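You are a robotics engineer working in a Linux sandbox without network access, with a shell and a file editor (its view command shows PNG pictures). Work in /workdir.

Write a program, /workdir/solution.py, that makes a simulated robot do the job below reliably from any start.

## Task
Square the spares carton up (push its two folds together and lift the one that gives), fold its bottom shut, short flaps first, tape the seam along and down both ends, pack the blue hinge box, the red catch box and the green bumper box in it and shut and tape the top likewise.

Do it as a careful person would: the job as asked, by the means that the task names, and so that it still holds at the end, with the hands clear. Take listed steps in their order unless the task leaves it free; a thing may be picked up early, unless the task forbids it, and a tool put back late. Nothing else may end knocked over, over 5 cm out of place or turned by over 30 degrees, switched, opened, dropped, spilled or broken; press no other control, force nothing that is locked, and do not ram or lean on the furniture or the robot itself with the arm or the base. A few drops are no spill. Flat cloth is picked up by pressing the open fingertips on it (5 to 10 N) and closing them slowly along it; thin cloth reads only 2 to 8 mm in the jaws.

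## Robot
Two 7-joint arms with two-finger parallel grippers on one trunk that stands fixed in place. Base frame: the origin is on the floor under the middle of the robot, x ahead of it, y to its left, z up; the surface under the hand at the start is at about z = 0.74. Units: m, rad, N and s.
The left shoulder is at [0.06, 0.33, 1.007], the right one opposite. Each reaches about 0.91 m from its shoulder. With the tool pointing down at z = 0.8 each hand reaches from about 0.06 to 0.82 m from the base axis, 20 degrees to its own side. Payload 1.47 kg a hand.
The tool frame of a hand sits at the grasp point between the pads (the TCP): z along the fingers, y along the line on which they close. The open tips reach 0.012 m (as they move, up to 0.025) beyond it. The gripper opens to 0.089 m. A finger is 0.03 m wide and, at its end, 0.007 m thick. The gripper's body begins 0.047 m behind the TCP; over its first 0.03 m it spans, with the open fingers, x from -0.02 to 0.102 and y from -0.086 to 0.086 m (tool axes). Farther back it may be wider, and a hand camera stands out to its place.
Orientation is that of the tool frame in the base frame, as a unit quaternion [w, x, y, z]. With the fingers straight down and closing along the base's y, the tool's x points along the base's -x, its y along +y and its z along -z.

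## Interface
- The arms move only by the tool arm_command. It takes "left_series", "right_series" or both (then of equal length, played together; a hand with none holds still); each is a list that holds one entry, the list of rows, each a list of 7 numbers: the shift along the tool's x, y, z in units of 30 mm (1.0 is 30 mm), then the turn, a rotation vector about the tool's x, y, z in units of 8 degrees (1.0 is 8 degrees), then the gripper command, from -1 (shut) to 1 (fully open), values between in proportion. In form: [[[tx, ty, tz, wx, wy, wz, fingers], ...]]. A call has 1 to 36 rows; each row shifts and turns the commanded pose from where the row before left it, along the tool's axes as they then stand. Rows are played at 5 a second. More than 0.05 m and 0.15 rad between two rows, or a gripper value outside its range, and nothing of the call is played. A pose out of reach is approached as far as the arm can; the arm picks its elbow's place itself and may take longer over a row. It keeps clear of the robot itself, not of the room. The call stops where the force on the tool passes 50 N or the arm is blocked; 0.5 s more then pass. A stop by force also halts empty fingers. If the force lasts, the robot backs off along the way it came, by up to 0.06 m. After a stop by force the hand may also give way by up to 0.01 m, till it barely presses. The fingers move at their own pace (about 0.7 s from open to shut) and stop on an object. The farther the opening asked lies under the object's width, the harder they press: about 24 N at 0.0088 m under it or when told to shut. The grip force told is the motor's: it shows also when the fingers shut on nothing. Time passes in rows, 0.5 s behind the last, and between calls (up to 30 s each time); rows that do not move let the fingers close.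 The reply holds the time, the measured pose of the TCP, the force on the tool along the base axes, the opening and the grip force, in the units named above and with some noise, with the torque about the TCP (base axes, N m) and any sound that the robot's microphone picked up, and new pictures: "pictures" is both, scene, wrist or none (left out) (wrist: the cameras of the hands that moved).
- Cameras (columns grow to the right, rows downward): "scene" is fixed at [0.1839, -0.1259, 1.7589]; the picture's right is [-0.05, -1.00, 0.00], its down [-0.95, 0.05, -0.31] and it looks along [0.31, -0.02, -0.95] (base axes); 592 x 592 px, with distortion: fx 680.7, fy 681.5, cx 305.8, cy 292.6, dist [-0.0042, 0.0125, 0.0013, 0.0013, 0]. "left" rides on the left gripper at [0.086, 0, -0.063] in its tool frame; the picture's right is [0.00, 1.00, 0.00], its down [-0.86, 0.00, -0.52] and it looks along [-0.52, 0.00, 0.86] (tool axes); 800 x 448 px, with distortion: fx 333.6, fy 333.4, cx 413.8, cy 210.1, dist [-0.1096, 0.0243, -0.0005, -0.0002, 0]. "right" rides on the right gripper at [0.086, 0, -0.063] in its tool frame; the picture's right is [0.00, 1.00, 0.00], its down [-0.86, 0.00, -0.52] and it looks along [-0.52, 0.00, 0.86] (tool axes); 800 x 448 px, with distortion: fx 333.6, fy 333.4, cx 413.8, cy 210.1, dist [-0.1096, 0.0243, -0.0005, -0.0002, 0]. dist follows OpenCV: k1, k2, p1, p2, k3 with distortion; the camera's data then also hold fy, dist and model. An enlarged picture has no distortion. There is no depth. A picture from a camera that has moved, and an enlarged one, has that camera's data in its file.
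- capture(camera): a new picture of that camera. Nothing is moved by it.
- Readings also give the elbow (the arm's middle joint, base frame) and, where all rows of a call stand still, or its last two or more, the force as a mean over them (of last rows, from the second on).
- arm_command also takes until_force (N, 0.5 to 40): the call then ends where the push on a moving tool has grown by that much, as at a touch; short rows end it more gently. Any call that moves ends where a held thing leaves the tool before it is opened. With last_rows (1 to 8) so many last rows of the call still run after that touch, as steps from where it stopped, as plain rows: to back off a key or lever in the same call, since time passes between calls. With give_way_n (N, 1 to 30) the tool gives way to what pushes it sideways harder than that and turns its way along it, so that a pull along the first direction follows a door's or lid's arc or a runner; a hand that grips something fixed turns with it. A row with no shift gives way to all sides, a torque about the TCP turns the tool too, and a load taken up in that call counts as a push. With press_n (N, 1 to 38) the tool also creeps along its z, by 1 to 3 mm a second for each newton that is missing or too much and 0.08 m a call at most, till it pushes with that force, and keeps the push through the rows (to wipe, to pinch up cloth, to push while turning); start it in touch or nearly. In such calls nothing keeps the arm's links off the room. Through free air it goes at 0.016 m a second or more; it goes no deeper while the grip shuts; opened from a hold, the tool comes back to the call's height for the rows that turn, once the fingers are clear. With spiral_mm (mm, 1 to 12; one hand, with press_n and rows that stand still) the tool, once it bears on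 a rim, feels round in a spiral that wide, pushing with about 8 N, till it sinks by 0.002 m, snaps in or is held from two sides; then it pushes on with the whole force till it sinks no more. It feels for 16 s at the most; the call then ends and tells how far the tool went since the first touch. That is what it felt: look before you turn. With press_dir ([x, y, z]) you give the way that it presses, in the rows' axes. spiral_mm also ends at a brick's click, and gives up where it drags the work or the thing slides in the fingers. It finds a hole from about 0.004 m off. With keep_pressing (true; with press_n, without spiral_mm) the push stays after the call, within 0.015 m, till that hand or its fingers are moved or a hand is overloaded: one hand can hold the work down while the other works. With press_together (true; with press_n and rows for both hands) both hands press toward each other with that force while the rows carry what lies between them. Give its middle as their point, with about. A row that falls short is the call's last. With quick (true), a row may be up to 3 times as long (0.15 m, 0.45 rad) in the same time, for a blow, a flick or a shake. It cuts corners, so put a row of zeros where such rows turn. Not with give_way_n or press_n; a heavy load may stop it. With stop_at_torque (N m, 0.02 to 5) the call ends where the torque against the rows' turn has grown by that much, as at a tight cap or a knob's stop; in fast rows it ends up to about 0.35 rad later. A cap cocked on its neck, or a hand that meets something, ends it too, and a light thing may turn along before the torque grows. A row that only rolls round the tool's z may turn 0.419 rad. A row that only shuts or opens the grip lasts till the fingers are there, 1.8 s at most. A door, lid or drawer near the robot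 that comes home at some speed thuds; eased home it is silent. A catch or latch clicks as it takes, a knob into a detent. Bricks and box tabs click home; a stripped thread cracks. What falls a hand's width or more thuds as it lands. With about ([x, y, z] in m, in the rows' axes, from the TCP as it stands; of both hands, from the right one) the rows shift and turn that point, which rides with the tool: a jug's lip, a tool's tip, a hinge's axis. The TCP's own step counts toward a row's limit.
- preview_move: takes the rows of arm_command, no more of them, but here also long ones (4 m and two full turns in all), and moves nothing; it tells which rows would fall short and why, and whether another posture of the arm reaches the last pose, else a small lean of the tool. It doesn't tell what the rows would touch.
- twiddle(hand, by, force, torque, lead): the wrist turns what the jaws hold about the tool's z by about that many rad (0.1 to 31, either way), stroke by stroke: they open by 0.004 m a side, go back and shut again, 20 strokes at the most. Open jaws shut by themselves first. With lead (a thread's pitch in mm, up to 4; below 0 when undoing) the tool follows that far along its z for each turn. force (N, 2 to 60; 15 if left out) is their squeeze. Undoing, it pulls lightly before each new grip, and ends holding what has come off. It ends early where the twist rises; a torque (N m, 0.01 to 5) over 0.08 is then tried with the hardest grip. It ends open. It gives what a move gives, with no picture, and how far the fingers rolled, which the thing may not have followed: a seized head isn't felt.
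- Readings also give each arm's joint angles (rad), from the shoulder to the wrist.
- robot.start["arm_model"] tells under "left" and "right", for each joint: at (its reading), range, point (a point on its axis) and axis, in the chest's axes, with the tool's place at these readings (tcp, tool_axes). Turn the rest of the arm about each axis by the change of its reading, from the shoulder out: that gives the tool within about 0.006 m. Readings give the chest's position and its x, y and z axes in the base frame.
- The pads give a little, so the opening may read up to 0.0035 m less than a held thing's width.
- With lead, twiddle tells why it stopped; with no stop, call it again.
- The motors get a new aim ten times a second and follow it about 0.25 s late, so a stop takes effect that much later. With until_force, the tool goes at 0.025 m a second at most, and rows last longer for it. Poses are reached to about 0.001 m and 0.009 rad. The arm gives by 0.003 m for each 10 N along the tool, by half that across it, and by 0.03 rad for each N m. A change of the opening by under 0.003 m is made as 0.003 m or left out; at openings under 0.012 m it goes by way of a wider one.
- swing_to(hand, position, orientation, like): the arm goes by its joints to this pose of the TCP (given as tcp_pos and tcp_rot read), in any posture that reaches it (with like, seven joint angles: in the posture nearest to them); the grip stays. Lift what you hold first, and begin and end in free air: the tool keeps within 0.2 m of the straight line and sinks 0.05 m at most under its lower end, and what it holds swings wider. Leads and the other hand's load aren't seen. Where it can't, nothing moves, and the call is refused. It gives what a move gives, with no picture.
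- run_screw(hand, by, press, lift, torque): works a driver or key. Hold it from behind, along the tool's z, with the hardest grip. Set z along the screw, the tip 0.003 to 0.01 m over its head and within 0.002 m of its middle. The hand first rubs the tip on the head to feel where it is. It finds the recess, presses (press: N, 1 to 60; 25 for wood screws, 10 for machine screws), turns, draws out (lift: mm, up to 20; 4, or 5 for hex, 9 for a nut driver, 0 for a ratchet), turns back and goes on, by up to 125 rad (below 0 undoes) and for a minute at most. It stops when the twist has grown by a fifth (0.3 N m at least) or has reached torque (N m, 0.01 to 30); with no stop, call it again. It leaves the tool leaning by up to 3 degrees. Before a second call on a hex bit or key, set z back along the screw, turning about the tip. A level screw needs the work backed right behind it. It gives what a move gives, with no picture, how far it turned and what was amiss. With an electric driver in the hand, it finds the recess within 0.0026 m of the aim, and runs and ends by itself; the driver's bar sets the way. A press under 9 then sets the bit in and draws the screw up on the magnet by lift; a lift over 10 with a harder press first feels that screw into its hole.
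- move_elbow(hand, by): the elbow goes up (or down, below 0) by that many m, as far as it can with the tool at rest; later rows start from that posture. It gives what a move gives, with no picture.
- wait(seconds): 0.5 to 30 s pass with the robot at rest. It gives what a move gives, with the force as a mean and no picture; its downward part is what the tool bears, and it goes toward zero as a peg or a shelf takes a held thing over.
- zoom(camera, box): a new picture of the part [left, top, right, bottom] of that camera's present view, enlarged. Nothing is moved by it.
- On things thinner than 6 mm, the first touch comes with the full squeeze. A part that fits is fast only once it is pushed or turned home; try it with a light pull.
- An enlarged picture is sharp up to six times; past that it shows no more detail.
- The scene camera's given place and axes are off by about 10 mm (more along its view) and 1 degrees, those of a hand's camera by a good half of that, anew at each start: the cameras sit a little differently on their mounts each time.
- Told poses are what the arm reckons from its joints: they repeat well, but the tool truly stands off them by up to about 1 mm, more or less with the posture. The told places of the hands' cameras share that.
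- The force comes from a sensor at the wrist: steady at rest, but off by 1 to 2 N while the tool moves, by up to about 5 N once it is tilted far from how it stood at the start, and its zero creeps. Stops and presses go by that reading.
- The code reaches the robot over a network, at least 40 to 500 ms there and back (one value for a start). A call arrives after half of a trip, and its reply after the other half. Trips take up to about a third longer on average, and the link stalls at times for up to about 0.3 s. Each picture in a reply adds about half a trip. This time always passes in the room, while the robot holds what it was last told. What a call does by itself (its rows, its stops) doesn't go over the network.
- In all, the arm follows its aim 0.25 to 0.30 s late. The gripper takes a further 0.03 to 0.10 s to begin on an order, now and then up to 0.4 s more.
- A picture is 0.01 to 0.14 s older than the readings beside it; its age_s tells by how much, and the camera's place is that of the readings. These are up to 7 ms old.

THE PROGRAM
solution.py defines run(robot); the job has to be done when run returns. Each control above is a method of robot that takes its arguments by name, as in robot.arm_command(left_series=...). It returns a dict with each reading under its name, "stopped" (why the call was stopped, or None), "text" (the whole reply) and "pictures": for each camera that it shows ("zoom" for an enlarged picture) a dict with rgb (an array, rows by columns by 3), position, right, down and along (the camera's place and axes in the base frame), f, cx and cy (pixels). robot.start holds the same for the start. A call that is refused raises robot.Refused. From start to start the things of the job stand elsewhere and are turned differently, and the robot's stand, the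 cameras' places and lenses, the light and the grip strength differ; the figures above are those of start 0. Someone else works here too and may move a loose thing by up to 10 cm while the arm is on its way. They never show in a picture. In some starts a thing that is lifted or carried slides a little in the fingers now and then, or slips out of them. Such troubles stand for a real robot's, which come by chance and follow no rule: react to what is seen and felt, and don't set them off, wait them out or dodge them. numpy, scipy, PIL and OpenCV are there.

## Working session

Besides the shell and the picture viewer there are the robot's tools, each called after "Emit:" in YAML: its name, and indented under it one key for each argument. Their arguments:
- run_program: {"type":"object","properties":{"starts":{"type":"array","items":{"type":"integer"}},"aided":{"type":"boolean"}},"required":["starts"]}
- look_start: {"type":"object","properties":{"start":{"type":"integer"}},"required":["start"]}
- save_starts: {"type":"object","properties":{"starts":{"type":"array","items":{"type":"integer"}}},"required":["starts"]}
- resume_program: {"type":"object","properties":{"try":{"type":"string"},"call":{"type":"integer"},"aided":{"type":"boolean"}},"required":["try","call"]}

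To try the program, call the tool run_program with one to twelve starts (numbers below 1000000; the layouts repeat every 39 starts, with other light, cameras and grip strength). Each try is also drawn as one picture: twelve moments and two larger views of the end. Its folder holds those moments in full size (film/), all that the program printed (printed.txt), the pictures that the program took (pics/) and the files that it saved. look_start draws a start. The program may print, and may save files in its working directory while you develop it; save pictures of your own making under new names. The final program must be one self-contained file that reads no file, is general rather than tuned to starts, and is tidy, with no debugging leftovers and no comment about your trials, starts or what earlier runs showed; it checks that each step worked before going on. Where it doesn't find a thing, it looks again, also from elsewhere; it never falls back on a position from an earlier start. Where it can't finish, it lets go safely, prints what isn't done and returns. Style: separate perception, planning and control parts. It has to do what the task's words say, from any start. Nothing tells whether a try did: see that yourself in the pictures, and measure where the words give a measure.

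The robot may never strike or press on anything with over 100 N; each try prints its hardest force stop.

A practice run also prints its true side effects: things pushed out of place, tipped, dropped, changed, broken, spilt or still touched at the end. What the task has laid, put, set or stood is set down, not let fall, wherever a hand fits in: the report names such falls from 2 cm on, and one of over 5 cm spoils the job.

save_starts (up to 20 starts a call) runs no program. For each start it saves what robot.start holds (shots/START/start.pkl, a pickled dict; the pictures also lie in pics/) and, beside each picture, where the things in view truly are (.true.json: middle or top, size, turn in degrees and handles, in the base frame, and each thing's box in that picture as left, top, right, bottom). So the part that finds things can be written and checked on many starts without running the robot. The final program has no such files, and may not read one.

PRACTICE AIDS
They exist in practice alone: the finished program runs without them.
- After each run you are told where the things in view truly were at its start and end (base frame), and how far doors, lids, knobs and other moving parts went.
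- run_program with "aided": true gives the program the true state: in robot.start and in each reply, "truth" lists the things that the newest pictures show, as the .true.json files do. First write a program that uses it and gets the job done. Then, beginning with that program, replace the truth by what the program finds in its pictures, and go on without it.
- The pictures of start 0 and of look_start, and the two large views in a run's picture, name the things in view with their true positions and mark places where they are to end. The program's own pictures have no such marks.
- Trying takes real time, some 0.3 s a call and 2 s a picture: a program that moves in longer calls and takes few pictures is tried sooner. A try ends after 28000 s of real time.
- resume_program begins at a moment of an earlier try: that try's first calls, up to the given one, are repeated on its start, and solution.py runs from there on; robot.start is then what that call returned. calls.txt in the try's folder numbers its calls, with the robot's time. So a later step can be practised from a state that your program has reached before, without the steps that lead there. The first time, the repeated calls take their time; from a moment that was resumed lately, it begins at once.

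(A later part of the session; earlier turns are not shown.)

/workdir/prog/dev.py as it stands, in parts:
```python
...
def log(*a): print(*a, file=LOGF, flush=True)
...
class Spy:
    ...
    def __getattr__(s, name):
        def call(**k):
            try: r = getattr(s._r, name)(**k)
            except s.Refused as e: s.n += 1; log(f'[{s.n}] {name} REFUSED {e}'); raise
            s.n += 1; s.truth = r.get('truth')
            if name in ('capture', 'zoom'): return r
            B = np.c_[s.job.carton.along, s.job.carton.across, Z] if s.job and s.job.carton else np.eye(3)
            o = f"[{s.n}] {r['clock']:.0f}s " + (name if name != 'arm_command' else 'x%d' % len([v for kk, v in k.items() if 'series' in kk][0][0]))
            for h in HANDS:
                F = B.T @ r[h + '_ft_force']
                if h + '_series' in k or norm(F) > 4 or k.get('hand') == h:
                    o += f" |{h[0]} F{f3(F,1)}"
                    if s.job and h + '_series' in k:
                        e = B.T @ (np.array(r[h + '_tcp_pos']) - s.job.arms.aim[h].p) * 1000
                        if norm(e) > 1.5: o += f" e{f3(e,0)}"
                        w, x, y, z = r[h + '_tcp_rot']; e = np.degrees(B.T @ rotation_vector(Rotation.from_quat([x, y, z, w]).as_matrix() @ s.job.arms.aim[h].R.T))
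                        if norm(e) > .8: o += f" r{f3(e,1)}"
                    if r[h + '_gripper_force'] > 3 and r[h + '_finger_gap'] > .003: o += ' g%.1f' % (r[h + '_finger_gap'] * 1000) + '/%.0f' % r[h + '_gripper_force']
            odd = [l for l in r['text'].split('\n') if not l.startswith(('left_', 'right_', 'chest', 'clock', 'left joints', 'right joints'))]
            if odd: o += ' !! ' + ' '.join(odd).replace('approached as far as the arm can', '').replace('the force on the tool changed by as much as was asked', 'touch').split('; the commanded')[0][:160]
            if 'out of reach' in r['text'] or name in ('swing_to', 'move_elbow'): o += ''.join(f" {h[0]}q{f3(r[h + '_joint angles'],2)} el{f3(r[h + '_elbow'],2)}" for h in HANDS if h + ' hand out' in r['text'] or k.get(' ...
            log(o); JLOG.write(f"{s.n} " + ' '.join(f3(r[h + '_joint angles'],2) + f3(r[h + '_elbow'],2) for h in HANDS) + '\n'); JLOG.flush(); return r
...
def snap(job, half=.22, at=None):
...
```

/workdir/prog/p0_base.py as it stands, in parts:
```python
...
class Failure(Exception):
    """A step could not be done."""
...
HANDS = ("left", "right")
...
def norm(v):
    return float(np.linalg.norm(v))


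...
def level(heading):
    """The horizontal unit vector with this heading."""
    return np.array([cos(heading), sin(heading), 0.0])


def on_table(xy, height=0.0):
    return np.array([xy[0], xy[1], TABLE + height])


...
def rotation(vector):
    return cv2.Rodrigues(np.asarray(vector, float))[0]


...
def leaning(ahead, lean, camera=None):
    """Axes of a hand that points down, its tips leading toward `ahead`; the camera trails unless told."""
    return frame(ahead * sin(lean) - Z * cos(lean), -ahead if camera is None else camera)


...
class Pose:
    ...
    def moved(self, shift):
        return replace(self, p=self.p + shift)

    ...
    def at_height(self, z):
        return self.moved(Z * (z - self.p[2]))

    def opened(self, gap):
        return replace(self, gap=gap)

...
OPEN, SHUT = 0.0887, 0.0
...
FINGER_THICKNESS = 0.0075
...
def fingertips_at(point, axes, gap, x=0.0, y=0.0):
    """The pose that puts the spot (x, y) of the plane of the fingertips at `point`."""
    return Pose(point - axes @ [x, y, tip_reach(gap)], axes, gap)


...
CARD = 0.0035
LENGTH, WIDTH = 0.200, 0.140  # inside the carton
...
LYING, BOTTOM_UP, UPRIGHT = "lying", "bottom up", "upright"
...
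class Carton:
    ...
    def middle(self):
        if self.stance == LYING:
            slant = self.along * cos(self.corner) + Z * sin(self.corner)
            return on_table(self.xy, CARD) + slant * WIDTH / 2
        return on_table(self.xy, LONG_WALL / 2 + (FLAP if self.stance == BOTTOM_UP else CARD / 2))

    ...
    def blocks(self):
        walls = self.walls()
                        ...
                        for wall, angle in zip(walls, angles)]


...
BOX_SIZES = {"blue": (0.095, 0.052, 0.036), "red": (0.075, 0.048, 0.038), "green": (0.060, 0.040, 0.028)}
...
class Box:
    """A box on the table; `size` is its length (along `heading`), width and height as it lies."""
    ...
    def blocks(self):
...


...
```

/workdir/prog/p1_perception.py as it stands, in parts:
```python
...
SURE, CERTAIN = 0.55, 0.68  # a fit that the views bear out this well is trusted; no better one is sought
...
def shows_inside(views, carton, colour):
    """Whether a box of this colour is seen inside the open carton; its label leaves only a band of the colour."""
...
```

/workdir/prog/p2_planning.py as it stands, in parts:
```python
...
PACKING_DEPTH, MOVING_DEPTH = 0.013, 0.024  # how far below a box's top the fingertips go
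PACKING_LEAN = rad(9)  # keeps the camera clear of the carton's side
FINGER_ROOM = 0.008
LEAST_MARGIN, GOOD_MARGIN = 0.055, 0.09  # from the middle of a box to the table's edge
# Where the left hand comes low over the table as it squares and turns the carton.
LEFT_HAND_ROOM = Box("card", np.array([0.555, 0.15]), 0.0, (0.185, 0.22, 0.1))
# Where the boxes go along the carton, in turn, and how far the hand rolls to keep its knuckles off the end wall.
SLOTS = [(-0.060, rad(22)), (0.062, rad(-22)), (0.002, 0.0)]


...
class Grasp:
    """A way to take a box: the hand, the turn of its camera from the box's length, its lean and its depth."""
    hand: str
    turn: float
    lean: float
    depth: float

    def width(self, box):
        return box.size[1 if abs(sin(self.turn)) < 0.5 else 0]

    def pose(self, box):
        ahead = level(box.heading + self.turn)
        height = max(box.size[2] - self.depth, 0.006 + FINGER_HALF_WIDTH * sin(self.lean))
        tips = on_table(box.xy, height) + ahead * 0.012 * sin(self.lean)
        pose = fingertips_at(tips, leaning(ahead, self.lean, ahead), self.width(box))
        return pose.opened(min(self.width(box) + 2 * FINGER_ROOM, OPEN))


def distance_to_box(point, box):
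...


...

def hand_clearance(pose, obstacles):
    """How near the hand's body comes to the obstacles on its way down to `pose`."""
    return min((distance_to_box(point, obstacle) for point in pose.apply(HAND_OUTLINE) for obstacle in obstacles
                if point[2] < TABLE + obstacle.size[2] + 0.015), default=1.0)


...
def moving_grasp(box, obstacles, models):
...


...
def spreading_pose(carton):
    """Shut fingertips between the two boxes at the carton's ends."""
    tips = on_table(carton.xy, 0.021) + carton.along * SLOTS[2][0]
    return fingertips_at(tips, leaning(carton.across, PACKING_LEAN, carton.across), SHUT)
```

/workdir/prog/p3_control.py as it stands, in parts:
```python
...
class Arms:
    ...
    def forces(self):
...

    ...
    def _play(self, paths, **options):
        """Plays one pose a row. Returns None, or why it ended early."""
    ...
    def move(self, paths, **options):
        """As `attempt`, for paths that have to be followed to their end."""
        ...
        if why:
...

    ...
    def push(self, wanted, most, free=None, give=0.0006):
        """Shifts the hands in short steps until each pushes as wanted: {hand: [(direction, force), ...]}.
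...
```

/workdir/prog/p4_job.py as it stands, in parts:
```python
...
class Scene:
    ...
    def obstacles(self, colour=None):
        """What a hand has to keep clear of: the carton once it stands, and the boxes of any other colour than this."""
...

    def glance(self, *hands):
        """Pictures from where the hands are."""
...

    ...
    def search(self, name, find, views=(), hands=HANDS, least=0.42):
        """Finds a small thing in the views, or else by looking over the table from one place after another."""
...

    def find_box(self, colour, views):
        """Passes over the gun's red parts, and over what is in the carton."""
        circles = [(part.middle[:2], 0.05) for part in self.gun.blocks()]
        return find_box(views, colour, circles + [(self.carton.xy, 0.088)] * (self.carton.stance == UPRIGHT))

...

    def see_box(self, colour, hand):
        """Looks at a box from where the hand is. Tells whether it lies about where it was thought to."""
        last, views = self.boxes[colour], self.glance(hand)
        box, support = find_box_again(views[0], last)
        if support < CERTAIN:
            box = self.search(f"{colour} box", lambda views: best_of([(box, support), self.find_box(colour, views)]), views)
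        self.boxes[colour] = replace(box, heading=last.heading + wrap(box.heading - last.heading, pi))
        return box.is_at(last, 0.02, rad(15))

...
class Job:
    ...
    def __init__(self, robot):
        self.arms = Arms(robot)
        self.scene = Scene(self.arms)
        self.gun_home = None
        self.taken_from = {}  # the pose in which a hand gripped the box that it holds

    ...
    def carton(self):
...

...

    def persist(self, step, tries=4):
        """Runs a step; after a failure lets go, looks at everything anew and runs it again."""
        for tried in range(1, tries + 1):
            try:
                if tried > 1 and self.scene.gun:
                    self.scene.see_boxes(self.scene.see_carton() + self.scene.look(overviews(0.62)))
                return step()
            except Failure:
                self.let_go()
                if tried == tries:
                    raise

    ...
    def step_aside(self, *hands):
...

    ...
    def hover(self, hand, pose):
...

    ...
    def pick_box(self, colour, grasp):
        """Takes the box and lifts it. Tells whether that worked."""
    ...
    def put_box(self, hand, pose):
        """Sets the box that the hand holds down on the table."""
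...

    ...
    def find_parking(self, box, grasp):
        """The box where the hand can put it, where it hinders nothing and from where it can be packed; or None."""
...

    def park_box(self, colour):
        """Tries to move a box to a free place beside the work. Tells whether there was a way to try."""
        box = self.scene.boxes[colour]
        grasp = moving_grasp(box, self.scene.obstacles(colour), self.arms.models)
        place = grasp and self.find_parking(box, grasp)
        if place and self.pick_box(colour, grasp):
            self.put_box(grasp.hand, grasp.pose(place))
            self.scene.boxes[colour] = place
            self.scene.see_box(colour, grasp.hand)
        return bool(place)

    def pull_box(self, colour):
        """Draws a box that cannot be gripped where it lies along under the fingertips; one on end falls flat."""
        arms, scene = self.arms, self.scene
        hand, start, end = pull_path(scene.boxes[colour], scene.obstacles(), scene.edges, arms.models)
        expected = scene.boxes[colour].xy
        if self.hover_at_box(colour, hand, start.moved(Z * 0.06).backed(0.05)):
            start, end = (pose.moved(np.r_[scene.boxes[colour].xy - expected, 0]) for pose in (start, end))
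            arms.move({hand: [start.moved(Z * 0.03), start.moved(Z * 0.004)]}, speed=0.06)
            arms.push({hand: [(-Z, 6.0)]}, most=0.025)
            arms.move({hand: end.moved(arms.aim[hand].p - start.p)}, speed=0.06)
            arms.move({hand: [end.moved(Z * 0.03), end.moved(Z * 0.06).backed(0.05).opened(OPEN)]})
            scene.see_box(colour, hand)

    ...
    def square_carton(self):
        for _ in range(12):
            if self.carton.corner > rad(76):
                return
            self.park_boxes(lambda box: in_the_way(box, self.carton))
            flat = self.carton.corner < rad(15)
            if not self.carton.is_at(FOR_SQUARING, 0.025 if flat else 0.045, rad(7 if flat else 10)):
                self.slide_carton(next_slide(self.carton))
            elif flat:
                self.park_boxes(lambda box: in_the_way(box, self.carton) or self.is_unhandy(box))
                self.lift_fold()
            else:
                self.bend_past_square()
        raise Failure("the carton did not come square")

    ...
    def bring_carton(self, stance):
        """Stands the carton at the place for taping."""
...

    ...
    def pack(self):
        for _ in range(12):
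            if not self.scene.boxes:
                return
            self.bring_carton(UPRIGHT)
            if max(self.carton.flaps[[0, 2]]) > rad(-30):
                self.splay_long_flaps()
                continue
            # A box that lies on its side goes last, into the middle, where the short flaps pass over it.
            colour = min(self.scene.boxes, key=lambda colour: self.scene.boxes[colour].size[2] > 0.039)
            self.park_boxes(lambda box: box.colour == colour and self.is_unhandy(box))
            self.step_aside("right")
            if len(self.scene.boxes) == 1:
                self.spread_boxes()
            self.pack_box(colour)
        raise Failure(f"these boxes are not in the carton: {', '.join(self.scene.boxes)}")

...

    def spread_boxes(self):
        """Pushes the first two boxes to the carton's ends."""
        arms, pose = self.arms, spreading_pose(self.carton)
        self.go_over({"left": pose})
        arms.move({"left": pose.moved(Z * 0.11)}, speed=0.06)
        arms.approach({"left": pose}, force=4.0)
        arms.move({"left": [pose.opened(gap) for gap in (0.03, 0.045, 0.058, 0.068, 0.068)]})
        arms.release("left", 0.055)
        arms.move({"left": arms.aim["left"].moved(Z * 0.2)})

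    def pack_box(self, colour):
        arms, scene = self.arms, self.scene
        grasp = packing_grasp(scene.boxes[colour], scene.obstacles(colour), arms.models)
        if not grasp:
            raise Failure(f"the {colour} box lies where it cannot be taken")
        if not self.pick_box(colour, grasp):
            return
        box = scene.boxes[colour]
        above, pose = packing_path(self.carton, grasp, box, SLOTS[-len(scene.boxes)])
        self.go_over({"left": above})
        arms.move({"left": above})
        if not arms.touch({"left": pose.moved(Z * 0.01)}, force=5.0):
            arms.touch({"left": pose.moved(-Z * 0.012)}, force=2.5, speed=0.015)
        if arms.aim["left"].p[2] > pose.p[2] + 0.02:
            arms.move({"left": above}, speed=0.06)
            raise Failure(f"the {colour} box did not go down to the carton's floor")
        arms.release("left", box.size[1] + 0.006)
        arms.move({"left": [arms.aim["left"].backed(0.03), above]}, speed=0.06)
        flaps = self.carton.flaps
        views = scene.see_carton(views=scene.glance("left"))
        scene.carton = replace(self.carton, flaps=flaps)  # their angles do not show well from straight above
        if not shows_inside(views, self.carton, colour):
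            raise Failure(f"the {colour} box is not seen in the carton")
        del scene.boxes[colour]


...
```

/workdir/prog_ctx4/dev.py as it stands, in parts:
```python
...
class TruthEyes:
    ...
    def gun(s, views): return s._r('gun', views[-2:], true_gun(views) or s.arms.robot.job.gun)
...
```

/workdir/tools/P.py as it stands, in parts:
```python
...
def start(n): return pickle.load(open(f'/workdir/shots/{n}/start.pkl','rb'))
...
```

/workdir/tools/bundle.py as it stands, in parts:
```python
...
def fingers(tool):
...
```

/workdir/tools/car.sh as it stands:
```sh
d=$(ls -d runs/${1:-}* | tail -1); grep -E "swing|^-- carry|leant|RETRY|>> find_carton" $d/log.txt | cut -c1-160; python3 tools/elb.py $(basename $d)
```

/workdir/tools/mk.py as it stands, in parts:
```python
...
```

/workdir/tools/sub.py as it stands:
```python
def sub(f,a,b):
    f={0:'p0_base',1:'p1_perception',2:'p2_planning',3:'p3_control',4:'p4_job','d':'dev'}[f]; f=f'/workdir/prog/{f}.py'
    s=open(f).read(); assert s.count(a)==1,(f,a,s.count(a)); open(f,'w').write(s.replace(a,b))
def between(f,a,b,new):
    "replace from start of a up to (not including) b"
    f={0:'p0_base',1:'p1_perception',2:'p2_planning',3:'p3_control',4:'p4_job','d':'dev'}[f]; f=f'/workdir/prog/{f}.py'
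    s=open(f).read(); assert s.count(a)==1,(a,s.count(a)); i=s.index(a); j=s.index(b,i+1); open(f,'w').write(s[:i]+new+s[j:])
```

```bash
cd /workdir; cat runs/07[6-9]*/log.txt | grep '^\[.*!!' | sed -E 's/.*!! //; s/ [lr]q\(.*//; s/[-0-9.]+/N/g; s/hardest press of base, trunk or arm so far: N N stops so far: N ?//' | cut -c1-130 | sort | uniq -c | sort -rn | head -40
cat > tools/why.py <<'E'
import glob,re,sys,collections
C=collections.Counter()
for d in sorted(sum((glob.glob(f'/workdir/runs/{a}*') for a in sys.argv[2:]),[])):
    cur=''
    for l in open(d+'/log.txt'):
        if l.startswith('-- '): cur=l.split()[1]
        if re.search(sys.argv[1],l): C[cur]+=1
print(dict(C))
E
for p in "heard: thud" "out of reach" "was blocked" "swing_to" "left the tool"; do echo -n "$p: "; python3 tools/why.py "$p" 076 077 078 079; done
```

```text
    313 
    277 heard: rip
    192 stopped in row N (left hand): touch
    144 stopped in row N (right hand): touch
    103 heard: rip, rip
     54 heard: snap
     54 heard: rip, rip, rip
     22 stopped in row N (right hand): the held thing left the tool
     11 stopped in row N (left hand): the held thing left the tool
     10 heard: rip 
      4 heard: rip, rip 
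      3 right hand out of reach, : row N (row N: the arm is stretched; short by N m and N rad)
      3 heard: thud stopped in row N (left hand): the held thing left the tool
      2 heard: snap 
      2 heard: rip, rip, rip 
      1 the left forearm leant on something, up to N N stops so far: N stopped in row N (left hand): the arm was blocked (forearm on somet
      1 the left forearm leant on something, up to N N stopped in row N (right hand): touch
      1 the left forearm leant on something, up to N N stopped in row N (left hand): touch
      1 the left forearm leant on something, up to N N stopped in row N (left hand): the arm was block
      1 the left forearm leant on something, up to N N stopped in row N (left hand): the arm was bloc
      1 the left forearm leant on something, up to N N 
      1 heard: thud
heard: thud: {'put_box': 2, 'pick_box': 2}
out of reach: {'pick_gun': 3}
was blocked: {'carry': 1}
swing_to: {'': 60, 'carry': 13, 'return_gun': 24, 'slide_carton': 6, 'pick_box': 4, 'checked_hold': 1, 'pick_gun': 3}
left the tool: {'lift_fold': 7, 'bend_past_square': 7, 'carry': 10, 'pick_box': 7, 'put_box': 3, 'checked_hold': 1, 'pick_gun': 1}
```

```bash
cd /workdir; python3 - <<'E'
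exec(open('/workdir/tools/sub.py').read())
sub('d',"""            if odd: o += ' !! ' + ' '.join(odd)""","""            odd = [l for l in odd if not l.startswith(('hardest press', 'stops so far'))]
            if any('leant' in l or 'blocked' in l for l in odd): print('CONTACT @%d' % s.n, odd)
            if odd: o += ' !! ' + ' '.join(odd)""")
E
cat > exp/drop.py <<'E'

def experiment(job):
    arms = job.arms; heights = dict(DROPS); _touch = arms.touch
    def touch(paths, force=3.0, speed=0.025):
        if force == 5.0 and 'left' in arms.loads and not isinstance(paths['left'], list):
            colour = next(c for c, b in job.scene.boxes.items() if b.size[1] == arms.loads['left'])
            if colour in heights:
                h = heights.pop(colour); a, b = arms.aim['left'], paths['left']
                p = replace(a, p=b.p + (a.p - b.p) * h / (a.p[2] - b.p[2]))
                if h < .17: _touch({'left': p}, force=5.0)
                arms._play({'left': [arms.aim['left'].opened(arms.loads['left'] + .004)] * 2 + [arms.aim['left'].opened(SHUT)] * 4})
                log('DROPPED', colour, h); raise Failure('a hand lost what it held')
        return _touch(paths, force, speed)
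    arms.touch = touch
    job.persist(job.pack, 6); job.step_aside(*HANDS); snap(job)
    if GO_ON: job.persist(partial(job.seal, UPRIGHT), 2); job.step_aside(*HANDS)
E
cat > tools/drop.sh <<'E'
# drop.sh TRY:CALL "dict" go_on
cd /workdir; (echo; echo "DROPS=$2; GO_ON=$3"; cat exp/drop.py) > exp/_d.py; python3 tools/mk.py -s $1 -x exp/_d.py
E
chmod +x tools/drop.sh; tools/drop.sh 079_start120:250 "dict(blue=.18,red=.18,green=.18)" 1
```

```text
built 2314
```

Emit:
resume_program:
  try: "079_start120"
  call: 250
  aided: true

```text
start 120: the program ran to its end; ended at 816 s after 84 calls; force stops 0; side effects: spares catch box was dropped, not set down; spares hinge box was dropped, not set down; blue hinge box was let fall 20 cm into its place; red catch box was let fall 19 cm into its place; picture: runs/082_start120/film.png
truly, at the start (base frame, m): spares carton middle [0.593, 0.01, 0.742], turned -78.0 degrees; blue hinge box middle [0.466, 0.181, 0.758], turned 81.0 degrees; spares carton inside top [0.55, 0.001, 0.813], turned -78.0 degrees; red catch box middle [0.74, 0.273, 0.759], turned -170.0 degrees; green bumper box middle [0.799, 0.096, 0.754], turned -101.0 degrees; spares carton back bottom flap middle [0.538, -0.144, 0.751], turned to 0.0 degrees (shut 90.0, open 0.0); spares carton front bottom flap middle [0.509, -0.007, 0.742], turned to 0.0 degrees (shut 90.0, open 0.0); spares carton left bottom flap middle [0.507, 0.023, 0.748], turned to 0.0 degrees (shut 90.0, open 0.0); spares carton back wall middle [0.622, -0.127, 0.751], turned to 178.0 degrees (shut 90.0, open 0.0); spares carton left wall middle [0.587, 0.04, 0.748], turned to 2.0 degrees (shut 90.0, open 0.0); spares carton back top flap middle [0.707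, -0.109, 0.751], turned to 0.0 degrees (shut 90.0, open 0.0); spares carton front top flap middle [0.678, 0.028, 0.742], turned to 0.0 degrees (shut 90.0, open 0.0); spares carton left top flap middle [0.668, 0.057, 0.748], turned to 0.0 degrees (shut 90.0, open 0.0)
truly, at the end (base frame, m): spares carton middle [0.487, -0.212, 0.792], turned -129.0 degrees; blue hinge box middle [0.44, -0.153, 0.764], turned -40.0 degrees; spares carton inside top [0.431, -0.167, 0.748], turned -129.0 degrees; red catch box middle [0.387, -0.215, 0.771], turned 143.0 degrees; green bumper box middle [0.635, 0.32, 0.754], turned -35.0 degrees; spares carton right top flap middle [0.365, -0.249, 0.875], turned to 0.0 degrees (shut 90.0, open 0.0); spares carton left top flap middle [0.493, -0.09, 0.875], turned to -0.0 degrees (shut 90.0, open 0.0); spares carton back top flap middle [0.35, -0.11, 0.866], turned to -50.4 degrees (shut 90.0, open 0.0); spares carton front top flap middle [0.508, -0.23, 0.866], turned to -50.4 degrees (shut 90.0, open 0.0); spares carton back wall middle [0.371, -0.127, 0.792], turned to 92.6 degrees (shut 90.0, open 0.0); spares carton right wall middle [0.365, -0.249, 0.792], turned to 87.4 degrees (shut 90.0, open 0.0); spares carton left wall middle [0.493, -0.09, 0.792], turned to 87.4 degrees (shut 90.0, open 0.0); spares carton back bottom flap middle [0.399, -0.15, 0.742], turned to 90.0 degrees (shut 90.0, open 0.0); spares carton front bottom flap middle [0.459, -0.19, 0.742], turned to 90.0 degrees (shut 90.0, open 0.0); spares carton right bottom flap middle [0.386, -0.22, 0.745], turned to 89.7 degrees (shut 90.0, open 0.0); spares carton left bottom flap middle [0.472, -0.119, 0.745], turned to 89.7 degrees (shut 90.0, open 0.0)
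truly, parts that move: spares carton back bottom flap turns from 90 (shut) to 0 (open) degrees: 0 at the start, 0 to 90.4 on the way, 90 at the end; spares carton front bottom flap turns from 90 (shut) to 0 (open) degrees: 0 at the start, 0 to 90.3 on the way, 90 at the end; spares carton left bottom flap turns from 90 (shut) to 0 (open) degrees: 0 at the start, 0 to 145.2 on the way, 89.7 at the end; spares carton back wall turns from 90 (shut) to 0 (open) degrees: 178 at the start, 45 to 178 on the way, 92.6 at the end; spares carton left wall turns from 90 (shut) to 0 (open) degrees: 2 at the start, 2 to 135 on the way, 87.4 at the end; spares carton back top flap turns from 90 (shut) to 0 (open) degrees: 0 at the start, -88.5 to 3.5 on the way, -50.4 at the end; spares carton front top flap turns from 90 (shut) to 0 (open) degrees: 0 at the start, -88.5 to 1.7 on the way, -50.4 at the end; spares carton left top flap turns from 90 (shut) to 0 (open) degrees: 0 at the start, 0 to 0 on the way, -0 at the end
retry @262 a hand lost what it held | pack>pack_box>touch
retry @283 a hand lost what it held | pack>pack_box>touch
retry @295 a hand met something | pack>spread_boxes>approach>move
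retry @307 a hand met something | pack>spread_boxes>approach>move
retry @319 a hand met something | pack>spread_boxes>approach>move
retry @331 a hand met something | pack>spread_boxes>approach>move
FAILED Failure('a hand met something') experiment>pack>spread_boxes>approach>move
```

```bash
cd /workdir; d=$(ls -d runs/* | tail -1); grep -E "DROPPED|snap|RETRY|shows_inside|^-- (pack_box|spread|fold)|find_carton" $d/log.txt | cut -c1-230; ls $d/pics | grep zoom.png
```

```text
-- pack_box blue @250
DROPPED blue 0.18
!!!! RETRY Failure('a hand lost what it held') pack>pack_box>touch
   snap letf=-0 frtf=-51 batf=-50 baw=93 lew=87 lebf=90 frbf=90 babf=90 ribf=90 blu(-0.016,-0.005,0.024)y89t5
  >> find_carton[2] upright (0.4295,-0.1723) h-128.2 a92.7 (-50,-1,-48,0,90,91,90,90) s=0.83 ERR (0.8,0.3) h-0.1 a0.6 true(-50,0,-51,-0) 2.5s
  >> shows_inside[4] True 0.0s
-- pack_box red @271
DROPPED red 0.18
!!!! RETRY Failure('a hand lost what it held') pack>pack_box>touch
   snap ritf=0 frtf=-50 batf=-50 letf=-0 baw=93 riw=87 lew=87 ribf=90 babf=90 frbf=90 lebf=90 blu(-0.022,-0.004,0.024)y88t5 red(0.060,-0.007,0.031)y91t90
  >> find_carton[2] upright (0.4288,-0.1704) h-128.8 a92.8 (-50,-0,-50,0,90,92,89,90) s=0.84 ERR (0.8,0.4) h0.1 a0.1 true(-50,0,-50,-0) 2.5s
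  >> shows_inside[4] True 0.0s
-- spread_boxes @292
!!!! RETRY Failure('a hand met something') pack>spread_boxes>approach>move
   snap baw=93 babf=90 frbf=90 ribf=90 lebf=90 riw=87 lew=87 batf=-50 frtf=-50 ritf=0 letf=-0 blu(-0.021,-0.002,0.024)y89t5 red(0.061,-0.005,0.031)y92t90
  >> find_carton[2] upright (0.4287,-0.1704) h-128.8 a92.7 (-50,0,-48,-0,90,93,89,90) s=0.82 ERR (0.9,0.3) h0.1 a-0.0 true(-50,0,-50,-0) 2.8s
-- spread_boxes @304
!!!! RETRY Failure('a hand met something') pack>spread_boxes>approach>move
   snap baw=93 babf=90 frbf=90 ribf=90 lebf=90 riw=87 lew=87 batf=-50 frtf=-50 ritf=0 letf=-0 blu(-0.021,-0.002,0.024)y89t5 red(0.061,-0.005,0.031)y92t90
  >> find_carton[2] upright (0.4288,-0.1704) h-128.8 a92.9 (-50,0,-48,-0,90,93,88,90) s=0.82 ERR (0.8,0.4) h0.1 a0.2 true(-50,0,-50,-0) 2.5s
-- spread_boxes @316
!!!! RETRY Failure('a hand met something') pack>spread_boxes>approach>move
   snap baw=93 babf=90 frbf=90 ribf=90 lebf=90 riw=87 lew=87 batf=-50 frtf=-50 ritf=0 letf=-0 blu(-0.021,-0.002,0.024)y89t5 red(0.061,-0.005,0.031)y92t90
  >> find_carton[2] upright (0.4289,-0.1704) h-128.9 a93.0 (-50,0,-50,0,89,94,87,90) s=0.81 ERR (0.7,0.5) h0.0 a0.3 true(-50,0,-50,-0) 3.0s
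-- spread_boxes @328
!!!! RETRY Failure('a hand met something') pack>spread_boxes>approach>move
   snap baw=93 babf=90 frbf=90 ribf=90 lebf=90 riw=87 lew=87 batf=-50 frtf=-50 ritf=0 letf=-0 blu(-0.020,-0.002,0.024)y89t5 red(0.061,-0.005,0.031)y92t90
   snap ritf=0 letf=-0 batf=-50 frtf=-50 baw=93 riw=87 lew=87 babf=90 frbf=90 ribf=90 lebf=90 blu(-0.020,-0.002,0.024)y89t5 red(0.061,-0.005,0.031)y92t90
305_zoom.png
327_zoom.png
340_zoom.png
353_zoom.png
366_zoom.png
378_zoom.png
380_zoom.png
```

```bash
cd /workdir; cp -r prog prog_ctx10a; python3 - <<'E'
exec(open('/workdir/tools/sub.py').read())
# ---- planning: boxes
sub(2,'''    return fingertips_at(tips, leaning(carton.across, PACKING_LEAN, carton.across), SHUT)
''','''    return fingertips_at(tips, leaning(carton.across, PACKING_LEAN, carton.across), SHUT)


def centring_path(carton, box):
    """Shut fingertips on a box that has fallen into the carton, as they draw it to the middle.

    On the way it shoves a box that is packed already to the carton's end, which makes room for the fingers.
    """
    offset = np.clip((box.xy - carton.xy) @ np.c_[carton.along, carton.across][:2], [-0.062, -0.03], [0.062, 0.03])
    upright = leaning(carton.across, PACKING_LEAN, carton.across)
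    return [fingertips_at(on_table(carton.xy, 0.025) + carton.along * along + carton.across * across,
                          rotation(carton.across * rad(15) * -along / 0.062) @ upright, SHUT)
            for along, across in (offset, (-0.018, 0.0), (0.004, 0.0))]


def unpacking_grasp(carton, box):
    """The grasp of a box in the middle of the carton with which the hand fits in; or None."""
    grasps = [Grasp("left", turn, PACKING_LEAN, PACKING_DEPTH) for turn in np.radians([0, 180, 90, -90])]
    return next((grasp for grasp in grasps if grasp.width(box) < OPEN - 0.01 and norm(box.xy - carton.xy) < 0.02
                 and level(box.heading + grasp.turn) @ carton.across > cos(rad(35))), None)
''')
sub(2,'''def hand_clearance(pose, obstacles):''','''def is_inside(box, carton):
    floor = Box("card", carton.xy, carton.heading, (LENGTH, WIDTH, CARD))
    return carton.stance == UPRIGHT and distance_to_box(box.xy, floor) == 0


def hand_clearance(pose, obstacles):''')
# ---- scene
between(4,'    def find_box(self, colour, views):','    def see_box(self, colour, hand):','''    def has_fallen_in(self, colour):
        return bool(self.boxes[colour]) and is_inside(self.boxes[colour], self.carton)

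    def find_box(self, colour, views):
        """Passes over the gun's red parts, and over what is in the carton unless the box has fallen in."""
        circles = [(part.middle[:2], 0.05) for part in self.gun.blocks()]
        if self.carton.stance == UPRIGHT and not self.has_fallen_in(colour):
            circles.append((self.carton.xy, 0.088))
        return find_box(views, colour, circles)

    def see_boxes(self, views):
        """Finds the boxes that are not packed, on the table or else in the carton."""
        for colour in self.boxes:
            find = partial(self.find_box, colour)
            if self.carton.stance == UPRIGHT and find(views)[1] < SURE and shows_inside(views, self.carton, colour):
                self.boxes[colour] = Box(colour, self.carton.xy, self.carton.heading + pi / 2, BOX_SIZES[colour])
            else:
                self.boxes[colour] = self.search(f"{colour} box", find, views)

    def see_fallen_box(self, colour):
        """Looks into the carton with the left hand. The box may lie askew there, so that it shows only roughly."""
        box, _ = self.find_box(colour, self.glance("left"))
        if not box or not is_inside(box, self.carton):
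            raise Failure(f"the {colour} box is not seen in the carton")
        self.boxes[colour] = box
        return box

''')
# ---- job
sub(4,'''    def park_box(self, colour):
        """Tries to move a box to a free place beside the work. Tells whether there was a way to try."""
        box = self.scene.boxes[colour]
        grasp = moving_grasp(box, self.scene.obstacles(colour), self.arms.models)
''','''    def park_box(self, colour, grasp=None):
        """Tries to move a box to a free place beside the work. Tells whether there was a way to try."""
        box = self.scene.boxes[colour]
        grasp = grasp or moving_grasp(box, self.scene.obstacles(colour), self.arms.models)
''')
sub(4,'''        for _ in range(12):
            if not self.scene.boxes:
                return
            self.bring_carton(UPRIGHT)
''','''        for _ in range(15):
            if not self.scene.boxes:
                return
            self.bring_carton(UPRIGHT)
''')
sub(4,'''            # A box that lies on its side goes last''','''            fallen = list(filter(self.scene.has_fallen_in, self.scene.boxes))
            if fallen:
                self.unpack_box(fallen[0])
                continue
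            # A box that lies on its side goes last''')
sub(4,'''    def spread_boxes(self):''','''    def unpack_box(self, colour):
        """Takes a box that has fallen into the carton out again, to set it in properly; if that fails, it stays."""
        arms, scene = self.arms, self.scene
        above = spreading_pose(self.carton).moved(Z * 0.2)
        for _ in range(4):
            self.hover("left", above)
            start, *path = centring_path(self.carton, scene.see_fallen_box(colour))
            arms.move({"left": start.moved(Z * 0.18)})
            free = arms.forces()
            if arms.touch({"left": start}):
                arms.push({"left": [(-Z, 6.0)]}, most=0.025, free=free)
                for pose in path:
                    arms.touch({"left": pose.at_height(arms.aim["left"].p[2])}, force=12.0)
            arms.move({"left": [arms.aim["left"].at_height(above.p[2]), above.opened(OPEN)]})
            grasp = unpacking_grasp(self.carton, scene.see_fallen_box(colour))
            if grasp and self.park_box(colour, grasp) and not scene.has_fallen_in(colour):
                return
        del scene.boxes[colour]

    def spread_boxes(self):''')
sub(4,'def persist(self, step, tries=4):','def persist(self, step, tries=6):')
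E
tools/drop.sh 079_start120:250 "dict(blue=.18,red=.18,green=.18)" 1
```

```text
built 2374
```

Emit:
resume_program:
  try: "079_start120"
  call: 250
  aided: true

```text
start 120: the program ran to its end; ended at 1069 s after 209 calls; force stops 0; side effects: spares catch box was dropped, not set down; spares hinge box was dropped, not set down; blue hinge box was let fall 20 cm into its place; red catch box was let fall 20 cm into its place; picture: runs/083_start120/film.png
truly, at the start (base frame, m): spares carton middle [0.593, 0.01, 0.742], turned -78.0 degrees; blue hinge box middle [0.466, 0.181, 0.758], turned 81.0 degrees; spares carton inside top [0.55, 0.001, 0.813], turned -78.0 degrees; red catch box middle [0.74, 0.273, 0.759], turned -170.0 degrees; green bumper box middle [0.799, 0.096, 0.754], turned -101.0 degrees; spares carton back bottom flap middle [0.538, -0.144, 0.751], turned to 0.0 degrees (shut 90.0, open 0.0); spares carton front bottom flap middle [0.509, -0.007, 0.742], turned to 0.0 degrees (shut 90.0, open 0.0); spares carton left bottom flap middle [0.507, 0.023, 0.748], turned to 0.0 degrees (shut 90.0, open 0.0); spares carton back wall middle [0.622, -0.127, 0.751], turned to 178.0 degrees (shut 90.0, open 0.0); spares carton left wall middle [0.587, 0.04, 0.748], turned to 2.0 degrees (shut 90.0, open 0.0); spares carton back top flap middle [0.707, -0.109, 0.751], turned to 0.0 degrees (shut 90.0, open 0.0); spares carton front top flap middle [0.678, 0.028, 0.742], turned to 0.0 degrees (shut 90.0, open 0.0); spares carton left top flap middle [0.668, 0.057, 0.748], turned to 0.0 degrees (shut 90.0, open 0.0)
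truly, at the end (base frame, m): spares carton middle [0.481, -0.228, 0.792], turned -130.0 degrees; blue hinge box middle [0.46, -0.138, 0.765], turned -38.0 degrees; spares carton inside top [0.426, -0.182, 0.748], turned -130.0 degrees; red catch box middle [0.426, -0.193, 0.763], turned 145.0 degrees; green bumper box middle [0.635, 0.32, 0.754], turned -35.0 degrees; spares carton right top flap middle [0.359, -0.263, 0.875], turned to 0.0 degrees (shut 90.0, open 0.0); spares carton left top flap middle [0.489, -0.106, 0.875], turned to -0.4 degrees (shut 90.0, open 0.0); spares carton back top flap middle [0.346, -0.123, 0.866], turned to -50.3 degrees (shut 90.0, open 0.0); spares carton front top flap middle [0.503, -0.245, 0.866], turned to -50.4 degrees (shut 90.0, open 0.0); spares carton back wall middle [0.367, -0.141, 0.793], turned to 92.7 degrees (shut 90.0, open 0.0); spares carton right wall middle [0.359, -0.263, 0.793], turned to 87.3 degrees (shut 90.0, open 0.0); spares carton left wall middle [0.489, -0.106, 0.793], turned to 87.3 degrees (shut 90.0, open 0.0); spares carton back bottom flap middle [0.394, -0.164, 0.742], turned to 89.9 degrees (shut 90.0, open 0.0); spares carton front bottom flap middle [0.454, -0.205, 0.742], turned to 89.9 degrees (shut 90.0, open 0.0); spares carton right bottom flap middle [0.381, -0.234, 0.746], turned to 89.7 degrees (shut 90.0, open 0.0); spares carton left bottom flap middle [0.467, -0.134, 0.746], turned to 89.7 degrees (shut 90.0, open 0.0)
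truly, parts that move: spares carton back bottom flap turns from 90 (shut) to 0 (open) degrees: 0 at the start, 0 to 90 on the way, 89.9 at the end; spares carton front bottom flap turns from 90 (shut) to 0 (open) degrees: 0 at the start, 0 to 90.2 on the way, 89.9 at the end; spares carton left bottom flap turns from 90 (shut) to 0 (open) degrees: 0 at the start, 0 to 89.9 on the way, 89.7 at the end; spares carton back wall turns from 90 (shut) to 0 (open) degrees: 178 at the start, 92.6 to 178 on the way, 92.7 at the end; spares carton left wall turns from 90 (shut) to 0 (open) degrees: 2 at the start, 2 to 87.4 on the way, 87.3 at the end; spares carton back top flap turns from 90 (shut) to 0 (open) degrees: 0 at the start, -50.8 to 0 on the way, -50.3 at the end; spares carton front top flap turns from 90 (shut) to 0 (open) degrees: 0 at the start, -50.8 to 0 on the way, -50.4 at the end; spares carton left top flap turns from 90 (shut) to 0 (open) degrees: 0 at the start, -0.4 to 0 on the way, -0.4 at the end
retry @262 a hand lost what it held | pack>pack_box>touch
retry @329 a hand lost what it held | pack>pack_box>touch
retry @420 a hand met something | pack>spread_boxes>approach>move
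retry @432 a hand met something | pack>spread_boxes>approach>move
retry @444 a hand met something | pack>spread_boxes>approach>move
retry @456 a hand met something | pack>spread_boxes>approach>move
FAILED Failure('a hand met something') experiment>pack>spread_boxes>approach>move
```

```bash
cd /workdir; cat > tools/dl.sh <<'E'
d=$(ls -d runs/${1:-}* | tail -1); grep -E "DROPPED|snap .*blu|RETRY|^-- (pack_box|unpack|spread|fold_s|park_box |put_box)|>> find_box\[1|box tilted" $d/log.txt | sed -E 's/snap ([a-z]+=[-0-9]+ )*/snap /; s/Grasp.*@/@/' | grep -v "box tilted" | cut -c1-150
E
chmod +x tools/dl.sh; tools/dl.sh
```

```text
-- pack_box blue @250
DROPPED blue 0.18
!!!! RETRY Failure('a hand lost what it held') pack>pack_box>touch
   snap blu(-0.019,-0.005,0.024)y87t5
-- unpack_box blue @270
  >> find_box[1] blue (0.4414,-0.1530) h135.4 s=0.58 ERR (-0.6,-0.0) h-2.6 0.6s
  >> find_box[1] blue (0.4425,-0.1548) h135.5 s=0.59 ERR (-0.5,0.2) h-2.5 0.6s
-- park_box blue @281
  >> find_box[1] blue (0.4386,-0.1540) h138.6 s=0.55 ERR (-4.4,1.0) h0.6 0.4s
  >> find_box[1] blue (0.4390,-0.1544) h138.5 s=0.58 ERR (-4.0,0.6) h0.5 0.7s
-- put_box left pose (0.4391,0.3187,0.7848) z(0.090,0.128,-0.988) @295
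-- pack_box blue @302
-- pack_box red @317
DROPPED red 0.18
!!!! RETRY Failure('a hand lost what it held') pack>pack_box>touch
   snap blu(-0.057,-0.003,0.025)y92t0 red(0.008,-0.003,0.024)y96t4
-- unpack_box red @337
  >> find_box[1] red (0.4285,-0.1673) h133.5 s=0.38 ERR (1.5,6.7) h-12.5 2.3s
  >> find_box[1] red (0.4331,-0.1743) h144.8 s=0.54 ERR (1.1,0.7) h-0.2 3.5s
-- park_box red @348
  >> find_box[1] red (0.4324,-0.1748) h142.9 s=0.54 ERR (0.4,0.2) h-2.1 3.5s
  >> find_box[1] red (0.4327,-0.1753) h144.4 s=0.57 ERR (-0.3,-0.3) h-0.6 2.3s
  >> find_box[1] red (0.4328,-0.1742) h145.7 s=0.54 ERR (-0.2,0.8) h0.7 2.1s
  >> find_box[1] red (0.4307,-0.1802) h139.5 s=0.61 ERR (0.7,0.8) h0.5 1.6s
-- park_box red @371
  >> find_box[1] red (0.4307,-0.1809) h136.8 s=0.57 ERR (0.7,0.1) h-2.2 1.9s
  >> find_box[1] red (0.4309,-0.1808) h138.4 s=0.58 ERR (0.9,0.2) h-0.6 1.6s
  >> find_box[1] red (0.4313,-0.1835) h142.1 s=0.59 ERR (0.3,0.5) h-0.9 2.5s
-- park_box red @394
  >> find_box[1] red (0.4301,-0.1818) h142.4 s=0.56 ERR (-0.9,2.2) h-0.6 1.9s
  >> find_box[1] red (0.4307,-0.1842) h141.5 s=0.58 ERR (-0.3,-0.2) h-1.5 2.8s
  >> find_box[1] red (0.4312,-0.1827) h143.3 s=0.60 ERR (0.2,1.3) h0.3 1.7s
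  >> find_box[1] red (0.4244,-0.1915) h144.4 s=0.60 ERR (-0.6,0.5) h0.4 2.3s
-- spread_boxes @417
!!!! RETRY Failure('a hand met something') pack>spread_boxes>approach>move
   snap blu(-0.042,-0.001,0.025)y91t0 red(0.024,0.008,0.022)y94t0
-- spread_boxes @429
!!!! RETRY Failure('a hand met something') pack>spread_boxes>approach>move
   snap blu(-0.059,-0.003,0.025)y91t0 red(0.005,0.006,0.022)y94t0
-- spread_boxes @441
!!!! RETRY Failure('a hand met something') pack>spread_boxes>approach>move
   snap blu(-0.059,-0.003,0.025)y91t0 red(0.006,0.006,0.022)y94t0
-- spread_boxes @453
!!!! RETRY Failure('a hand met something') pack>spread_boxes>approach>move
   snap blu(-0.059,-0.002,0.025)y92t0 red(0.005,0.007,0.022)y95t0
   snap blu(-0.059,-0.002,0.025)y92t0 red(0.005,0.007,0.023)y95t0
```

```bash
cd /workdir; python3 - <<'E'
exec(open('/workdir/tools/sub.py').read())
s=open('/workdir/prog/p2_planning.py').read()
s=s[:s.index('def centring_path(')]+'''def unpacking_grasp(carton, box):
    """A shallow, narrow grasp of a box that has fallen into the carton, with which the hand fits in; or None."""
    along = (box.xy - carton.xy) @ carton.along[:2]
    roll = np.interp(along, [-0.066, -0.015, 0.015, 0.066], np.radians([25, 0, 0, -25]))
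    grasps = [Grasp("left", turn, PACKING_LEAN, 0.004 + 0.03 * abs(roll), roll, 0.004 + 0.012 * abs(roll))
              for turn in np.radians([0, 180, 90, -90]) if level(box.heading + turn) @ carton.across > cos(rad(40))]
    return next((grasp for grasp in grasps if grasp.width(box) < OPEN - 0.01
                 and abs(along) + grasp.width(box) / 2 + FINGER_THICKNESS + 0.004 < LENGTH / 2), None)
'''
open('/workdir/prog/p2_planning.py','w').write(s)
sub(2,'''FINGER_ROOM = 0.008
''','')
sub(2,'''    """A way to take a box: the hand, the turn of its camera from the box's length, its lean and its depth."""
    hand: str
    turn: float
    lean: float
    depth: float
''','''    """A way to take a box. `turn` is that of the hand's camera from the box's length, `room` that beside each pad."""
    hand: str
    turn: float
    lean: float
    depth: float
    roll: float = 0.0
    room: float = 0.008
''')
sub(2,'''        pose = fingertips_at(tips, leaning(ahead, self.lean, ahead), self.width(box))
        return pose.opened(min(self.width(box) + 2 * FINGER_ROOM, OPEN))''','''        pose = fingertips_at(tips, rotation(ahead * self.roll) @ leaning(ahead, self.lean, ahead), self.width(box))
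        return pose.opened(min(self.width(box) + 2 * self.room, OPEN))''')
sub(2,'''# Where the boxes go along the carton, in turn, and how far the hand rolls to keep its knuckles off the end wall.
SLOTS = [(-0.060, rad(22)), (0.062, rad(-22)), (0.002, 0.0)]''','''# Where the boxes go along the carton, in turn, and how far the hand rolls to keep its knuckles off the end wall.
MIDDLE_SLOT = (0.002, 0.0)
SLOTS = [(-0.060, rad(22)), (0.062, rad(-22)), MIDDLE_SLOT]''')
sub(2,'carton.along * SLOTS[2][0]','carton.along * MIDDLE_SLOT[0]')
between(4,'    def park_box(self, colour, grasp=None):','    def pull_box(self, colour):','''    def park_box(self, colour, taking=None):
        """Tries to move a box to a free place beside the work. Tells whether there was a way to try."""
        box = self.scene.boxes[colour]
        if taking:
            grasp = Grasp(taking.hand, taking.turn, taking.lean, PACKING_DEPTH)
        else:
            grasp = taking = moving_grasp(box, self.scene.obstacles(colour), self.arms.models)
        place = grasp and self.find_parking(box, grasp)
        if place and self.pick_box(colour, taking):
            self.put_box(grasp.hand, grasp.pose(place))
            self.scene.boxes[colour] = place
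            self.scene.see_box(colour, grasp.hand)
        return bool(place)

''')
between(4,'    def unpack_box(self, colour):','    def spread_boxes(self):','''    def unpack_box(self, colour):
        """Takes a box that has fallen into the carton out again, to set it in properly; if that fails, it stays."""
        scene = self.scene
        for _ in range(3):
            self.hover("left", spreading_pose(self.carton).moved(Z * 0.18))
            grasp = unpacking_grasp(self.carton, scene.see_fallen_box(colour))
            if grasp and self.park_box(colour, grasp) and not scene.has_fallen_in(colour):
                return
        along = (scene.boxes.pop(colour).xy - self.carton.xy) @ self.carton.along[:2]
        self.free_slots.remove(min(self.free_slots, key=lambda slot: abs(slot[0] - along)))

''')
sub(4,'''            if len(self.scene.boxes) == 1:
                self.spread_boxes()''','''            if self.free_slots[0] == MIDDLE_SLOT:
                self.spread_boxes()''')
sub(4,'SLOTS[-len(scene.boxes)]','self.free_slots[0]')
sub(4,'''        del scene.boxes[colour]


def run''','''        del scene.boxes[colour], self.free_slots[0]


def run''')
sub(4,'''        self.taken_from = {}''','''        self.free_slots = list(SLOTS)
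        self.taken_from = {}''')
E
tools/drop.sh 079_start120:250 "dict(blue=.18,red=.18,green=.18)" 1
```

```text
built 2363
```

Emit:
resume_program:
  try: "079_start120"
  call: 250
  aided: true

```text
start 120: the program ran to its end; ended at 994 s after 199 calls; force stops 0; side effects: spares bumper box was dropped, not set down; green bumper box was let fall 19 cm into its place; picture: runs/084_start120/film.png
truly, at the start (base frame, m): spares carton middle [0.593, 0.01, 0.742], turned -78.0 degrees; blue hinge box middle [0.466, 0.181, 0.758], turned 81.0 degrees; spares carton inside top [0.55, 0.001, 0.813], turned -78.0 degrees; red catch box middle [0.74, 0.273, 0.759], turned -170.0 degrees; green bumper box middle [0.799, 0.096, 0.754], turned -101.0 degrees; spares carton back bottom flap middle [0.538, -0.144, 0.751], turned to 0.0 degrees (shut 90.0, open 0.0); spares carton front bottom flap middle [0.509, -0.007, 0.742], turned to 0.0 degrees (shut 90.0, open 0.0); spares carton left bottom flap middle [0.507, 0.023, 0.748], turned to 0.0 degrees (shut 90.0, open 0.0); spares carton back wall middle [0.622, -0.127, 0.751], turned to 178.0 degrees (shut 90.0, open 0.0); spares carton left wall middle [0.587, 0.04, 0.748], turned to 2.0 degrees (shut 90.0, open 0.0); spares carton back top flap middle [0.707, -0.109, 0.751], turned to 0.0 degrees (shut 90.0, open 0.0); spares carton front top flap middle [0.678, 0.028, 0.742], turned to 0.0 degrees (shut 90.0, open 0.0); spares carton left top flap middle [0.668, 0.057, 0.748], turned to 0.0 degrees (shut 90.0, open 0.0)
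truly, at the end (base frame, m): spares carton middle [0.489, -0.211, 0.792], turned -130.0 degrees; blue hinge box middle [0.477, -0.112, 0.765], turned -40.0 degrees; spares carton inside top [0.434, -0.165, 0.748], turned -130.0 degrees; red catch box middle [0.382, -0.224, 0.766], turned 142.0 degrees; green bumper box middle [0.429, -0.169, 0.758], turned -36.0 degrees; spares carton right top flap middle [0.367, -0.246, 0.875], turned to 0.0 degrees (shut 90.0, open 0.0); spares carton front top flap middle [0.51, -0.229, 0.866], turned to -50.7 degrees (shut 90.0, open 0.0); spares carton right wall middle [0.366, -0.245, 0.792], turned to 87.4 degrees (shut 90.0, open 0.0); spares carton back top flap middle [0.354, -0.106, 0.866], turned to -50.6 degrees (shut 90.0, open 0.0); spares carton left top flap middle [0.497, -0.089, 0.875], turned to -0.0 degrees (shut 90.0, open 0.0); spares carton back wall middle [0.375, -0.124, 0.792], turned to 92.6 degrees (shut 90.0, open 0.0); spares carton right bottom flap middle [0.388, -0.217, 0.746], turned to 89.8 degrees (shut 90.0, open 0.0); spares carton front bottom flap middle [0.462, -0.188, 0.742], turned to 90.1 degrees (shut 90.0, open 0.0); spares carton left wall middle [0.497, -0.089, 0.792], turned to 87.4 degrees (shut 90.0, open 0.0); spares carton back bottom flap middle [0.402, -0.147, 0.742], turned to 90.0 degrees (shut 90.0, open 0.0); spares carton left bottom flap middle [0.476, -0.118, 0.746], turned to 89.8 degrees (shut 90.0, open 0.0)
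truly, parts that move: spares carton back bottom flap turns from 90 (shut) to 0 (open) degrees: 0 at the start, 0 to 90 on the way, 90 at the end; spares carton front bottom flap turns from 90 (shut) to 0 (open) degrees: 0 at the start, 0 to 90.2 on the way, 90.1 at the end; spares carton left bottom flap turns from 90 (shut) to 0 (open) degrees: 0 at the start, 0 to 89.9 on the way, 89.8 at the end; spares carton back wall turns from 90 (shut) to 0 (open) degrees: 178 at the start, 92.6 to 178 on the way, 92.6 at the end; spares carton left wall turns from 90 (shut) to 0 (open) degrees: 2 at the start, 2 to 87.4 on the way, 87.4 at the end; spares carton back top flap turns from 90 (shut) to 0 (open) degrees: 0 at the start, -50.8 to 0 on the way, -50.6 at the end; spares carton front top flap turns from 90 (shut) to 0 (open) degrees: 0 at the start, -50.8 to 0 on the way, -50.7 at the end; spares carton left top flap turns from 90 (shut) to 0 (open) degrees: 0 at the start, 0 to 0 on the way, -0 at the end
retry @271 a hand lost what it held | pack>pack_box>touch
retry @331 a hand lost what it held | pack>pack_box>touch
retry @354 a hand lost what it held | pack>unpack_box>park_box>put_box>go_over>go_over>travel
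retry @414 a hand lost what it held | pack>pack_box>touch
retry @431 the green box was nowhere to be seen | see_boxes>search
retry @447 the green box was nowhere to be seen | see_boxes>search
FAILED Failure('the green box was nowhere to be seen') experiment>see_boxes>search
```

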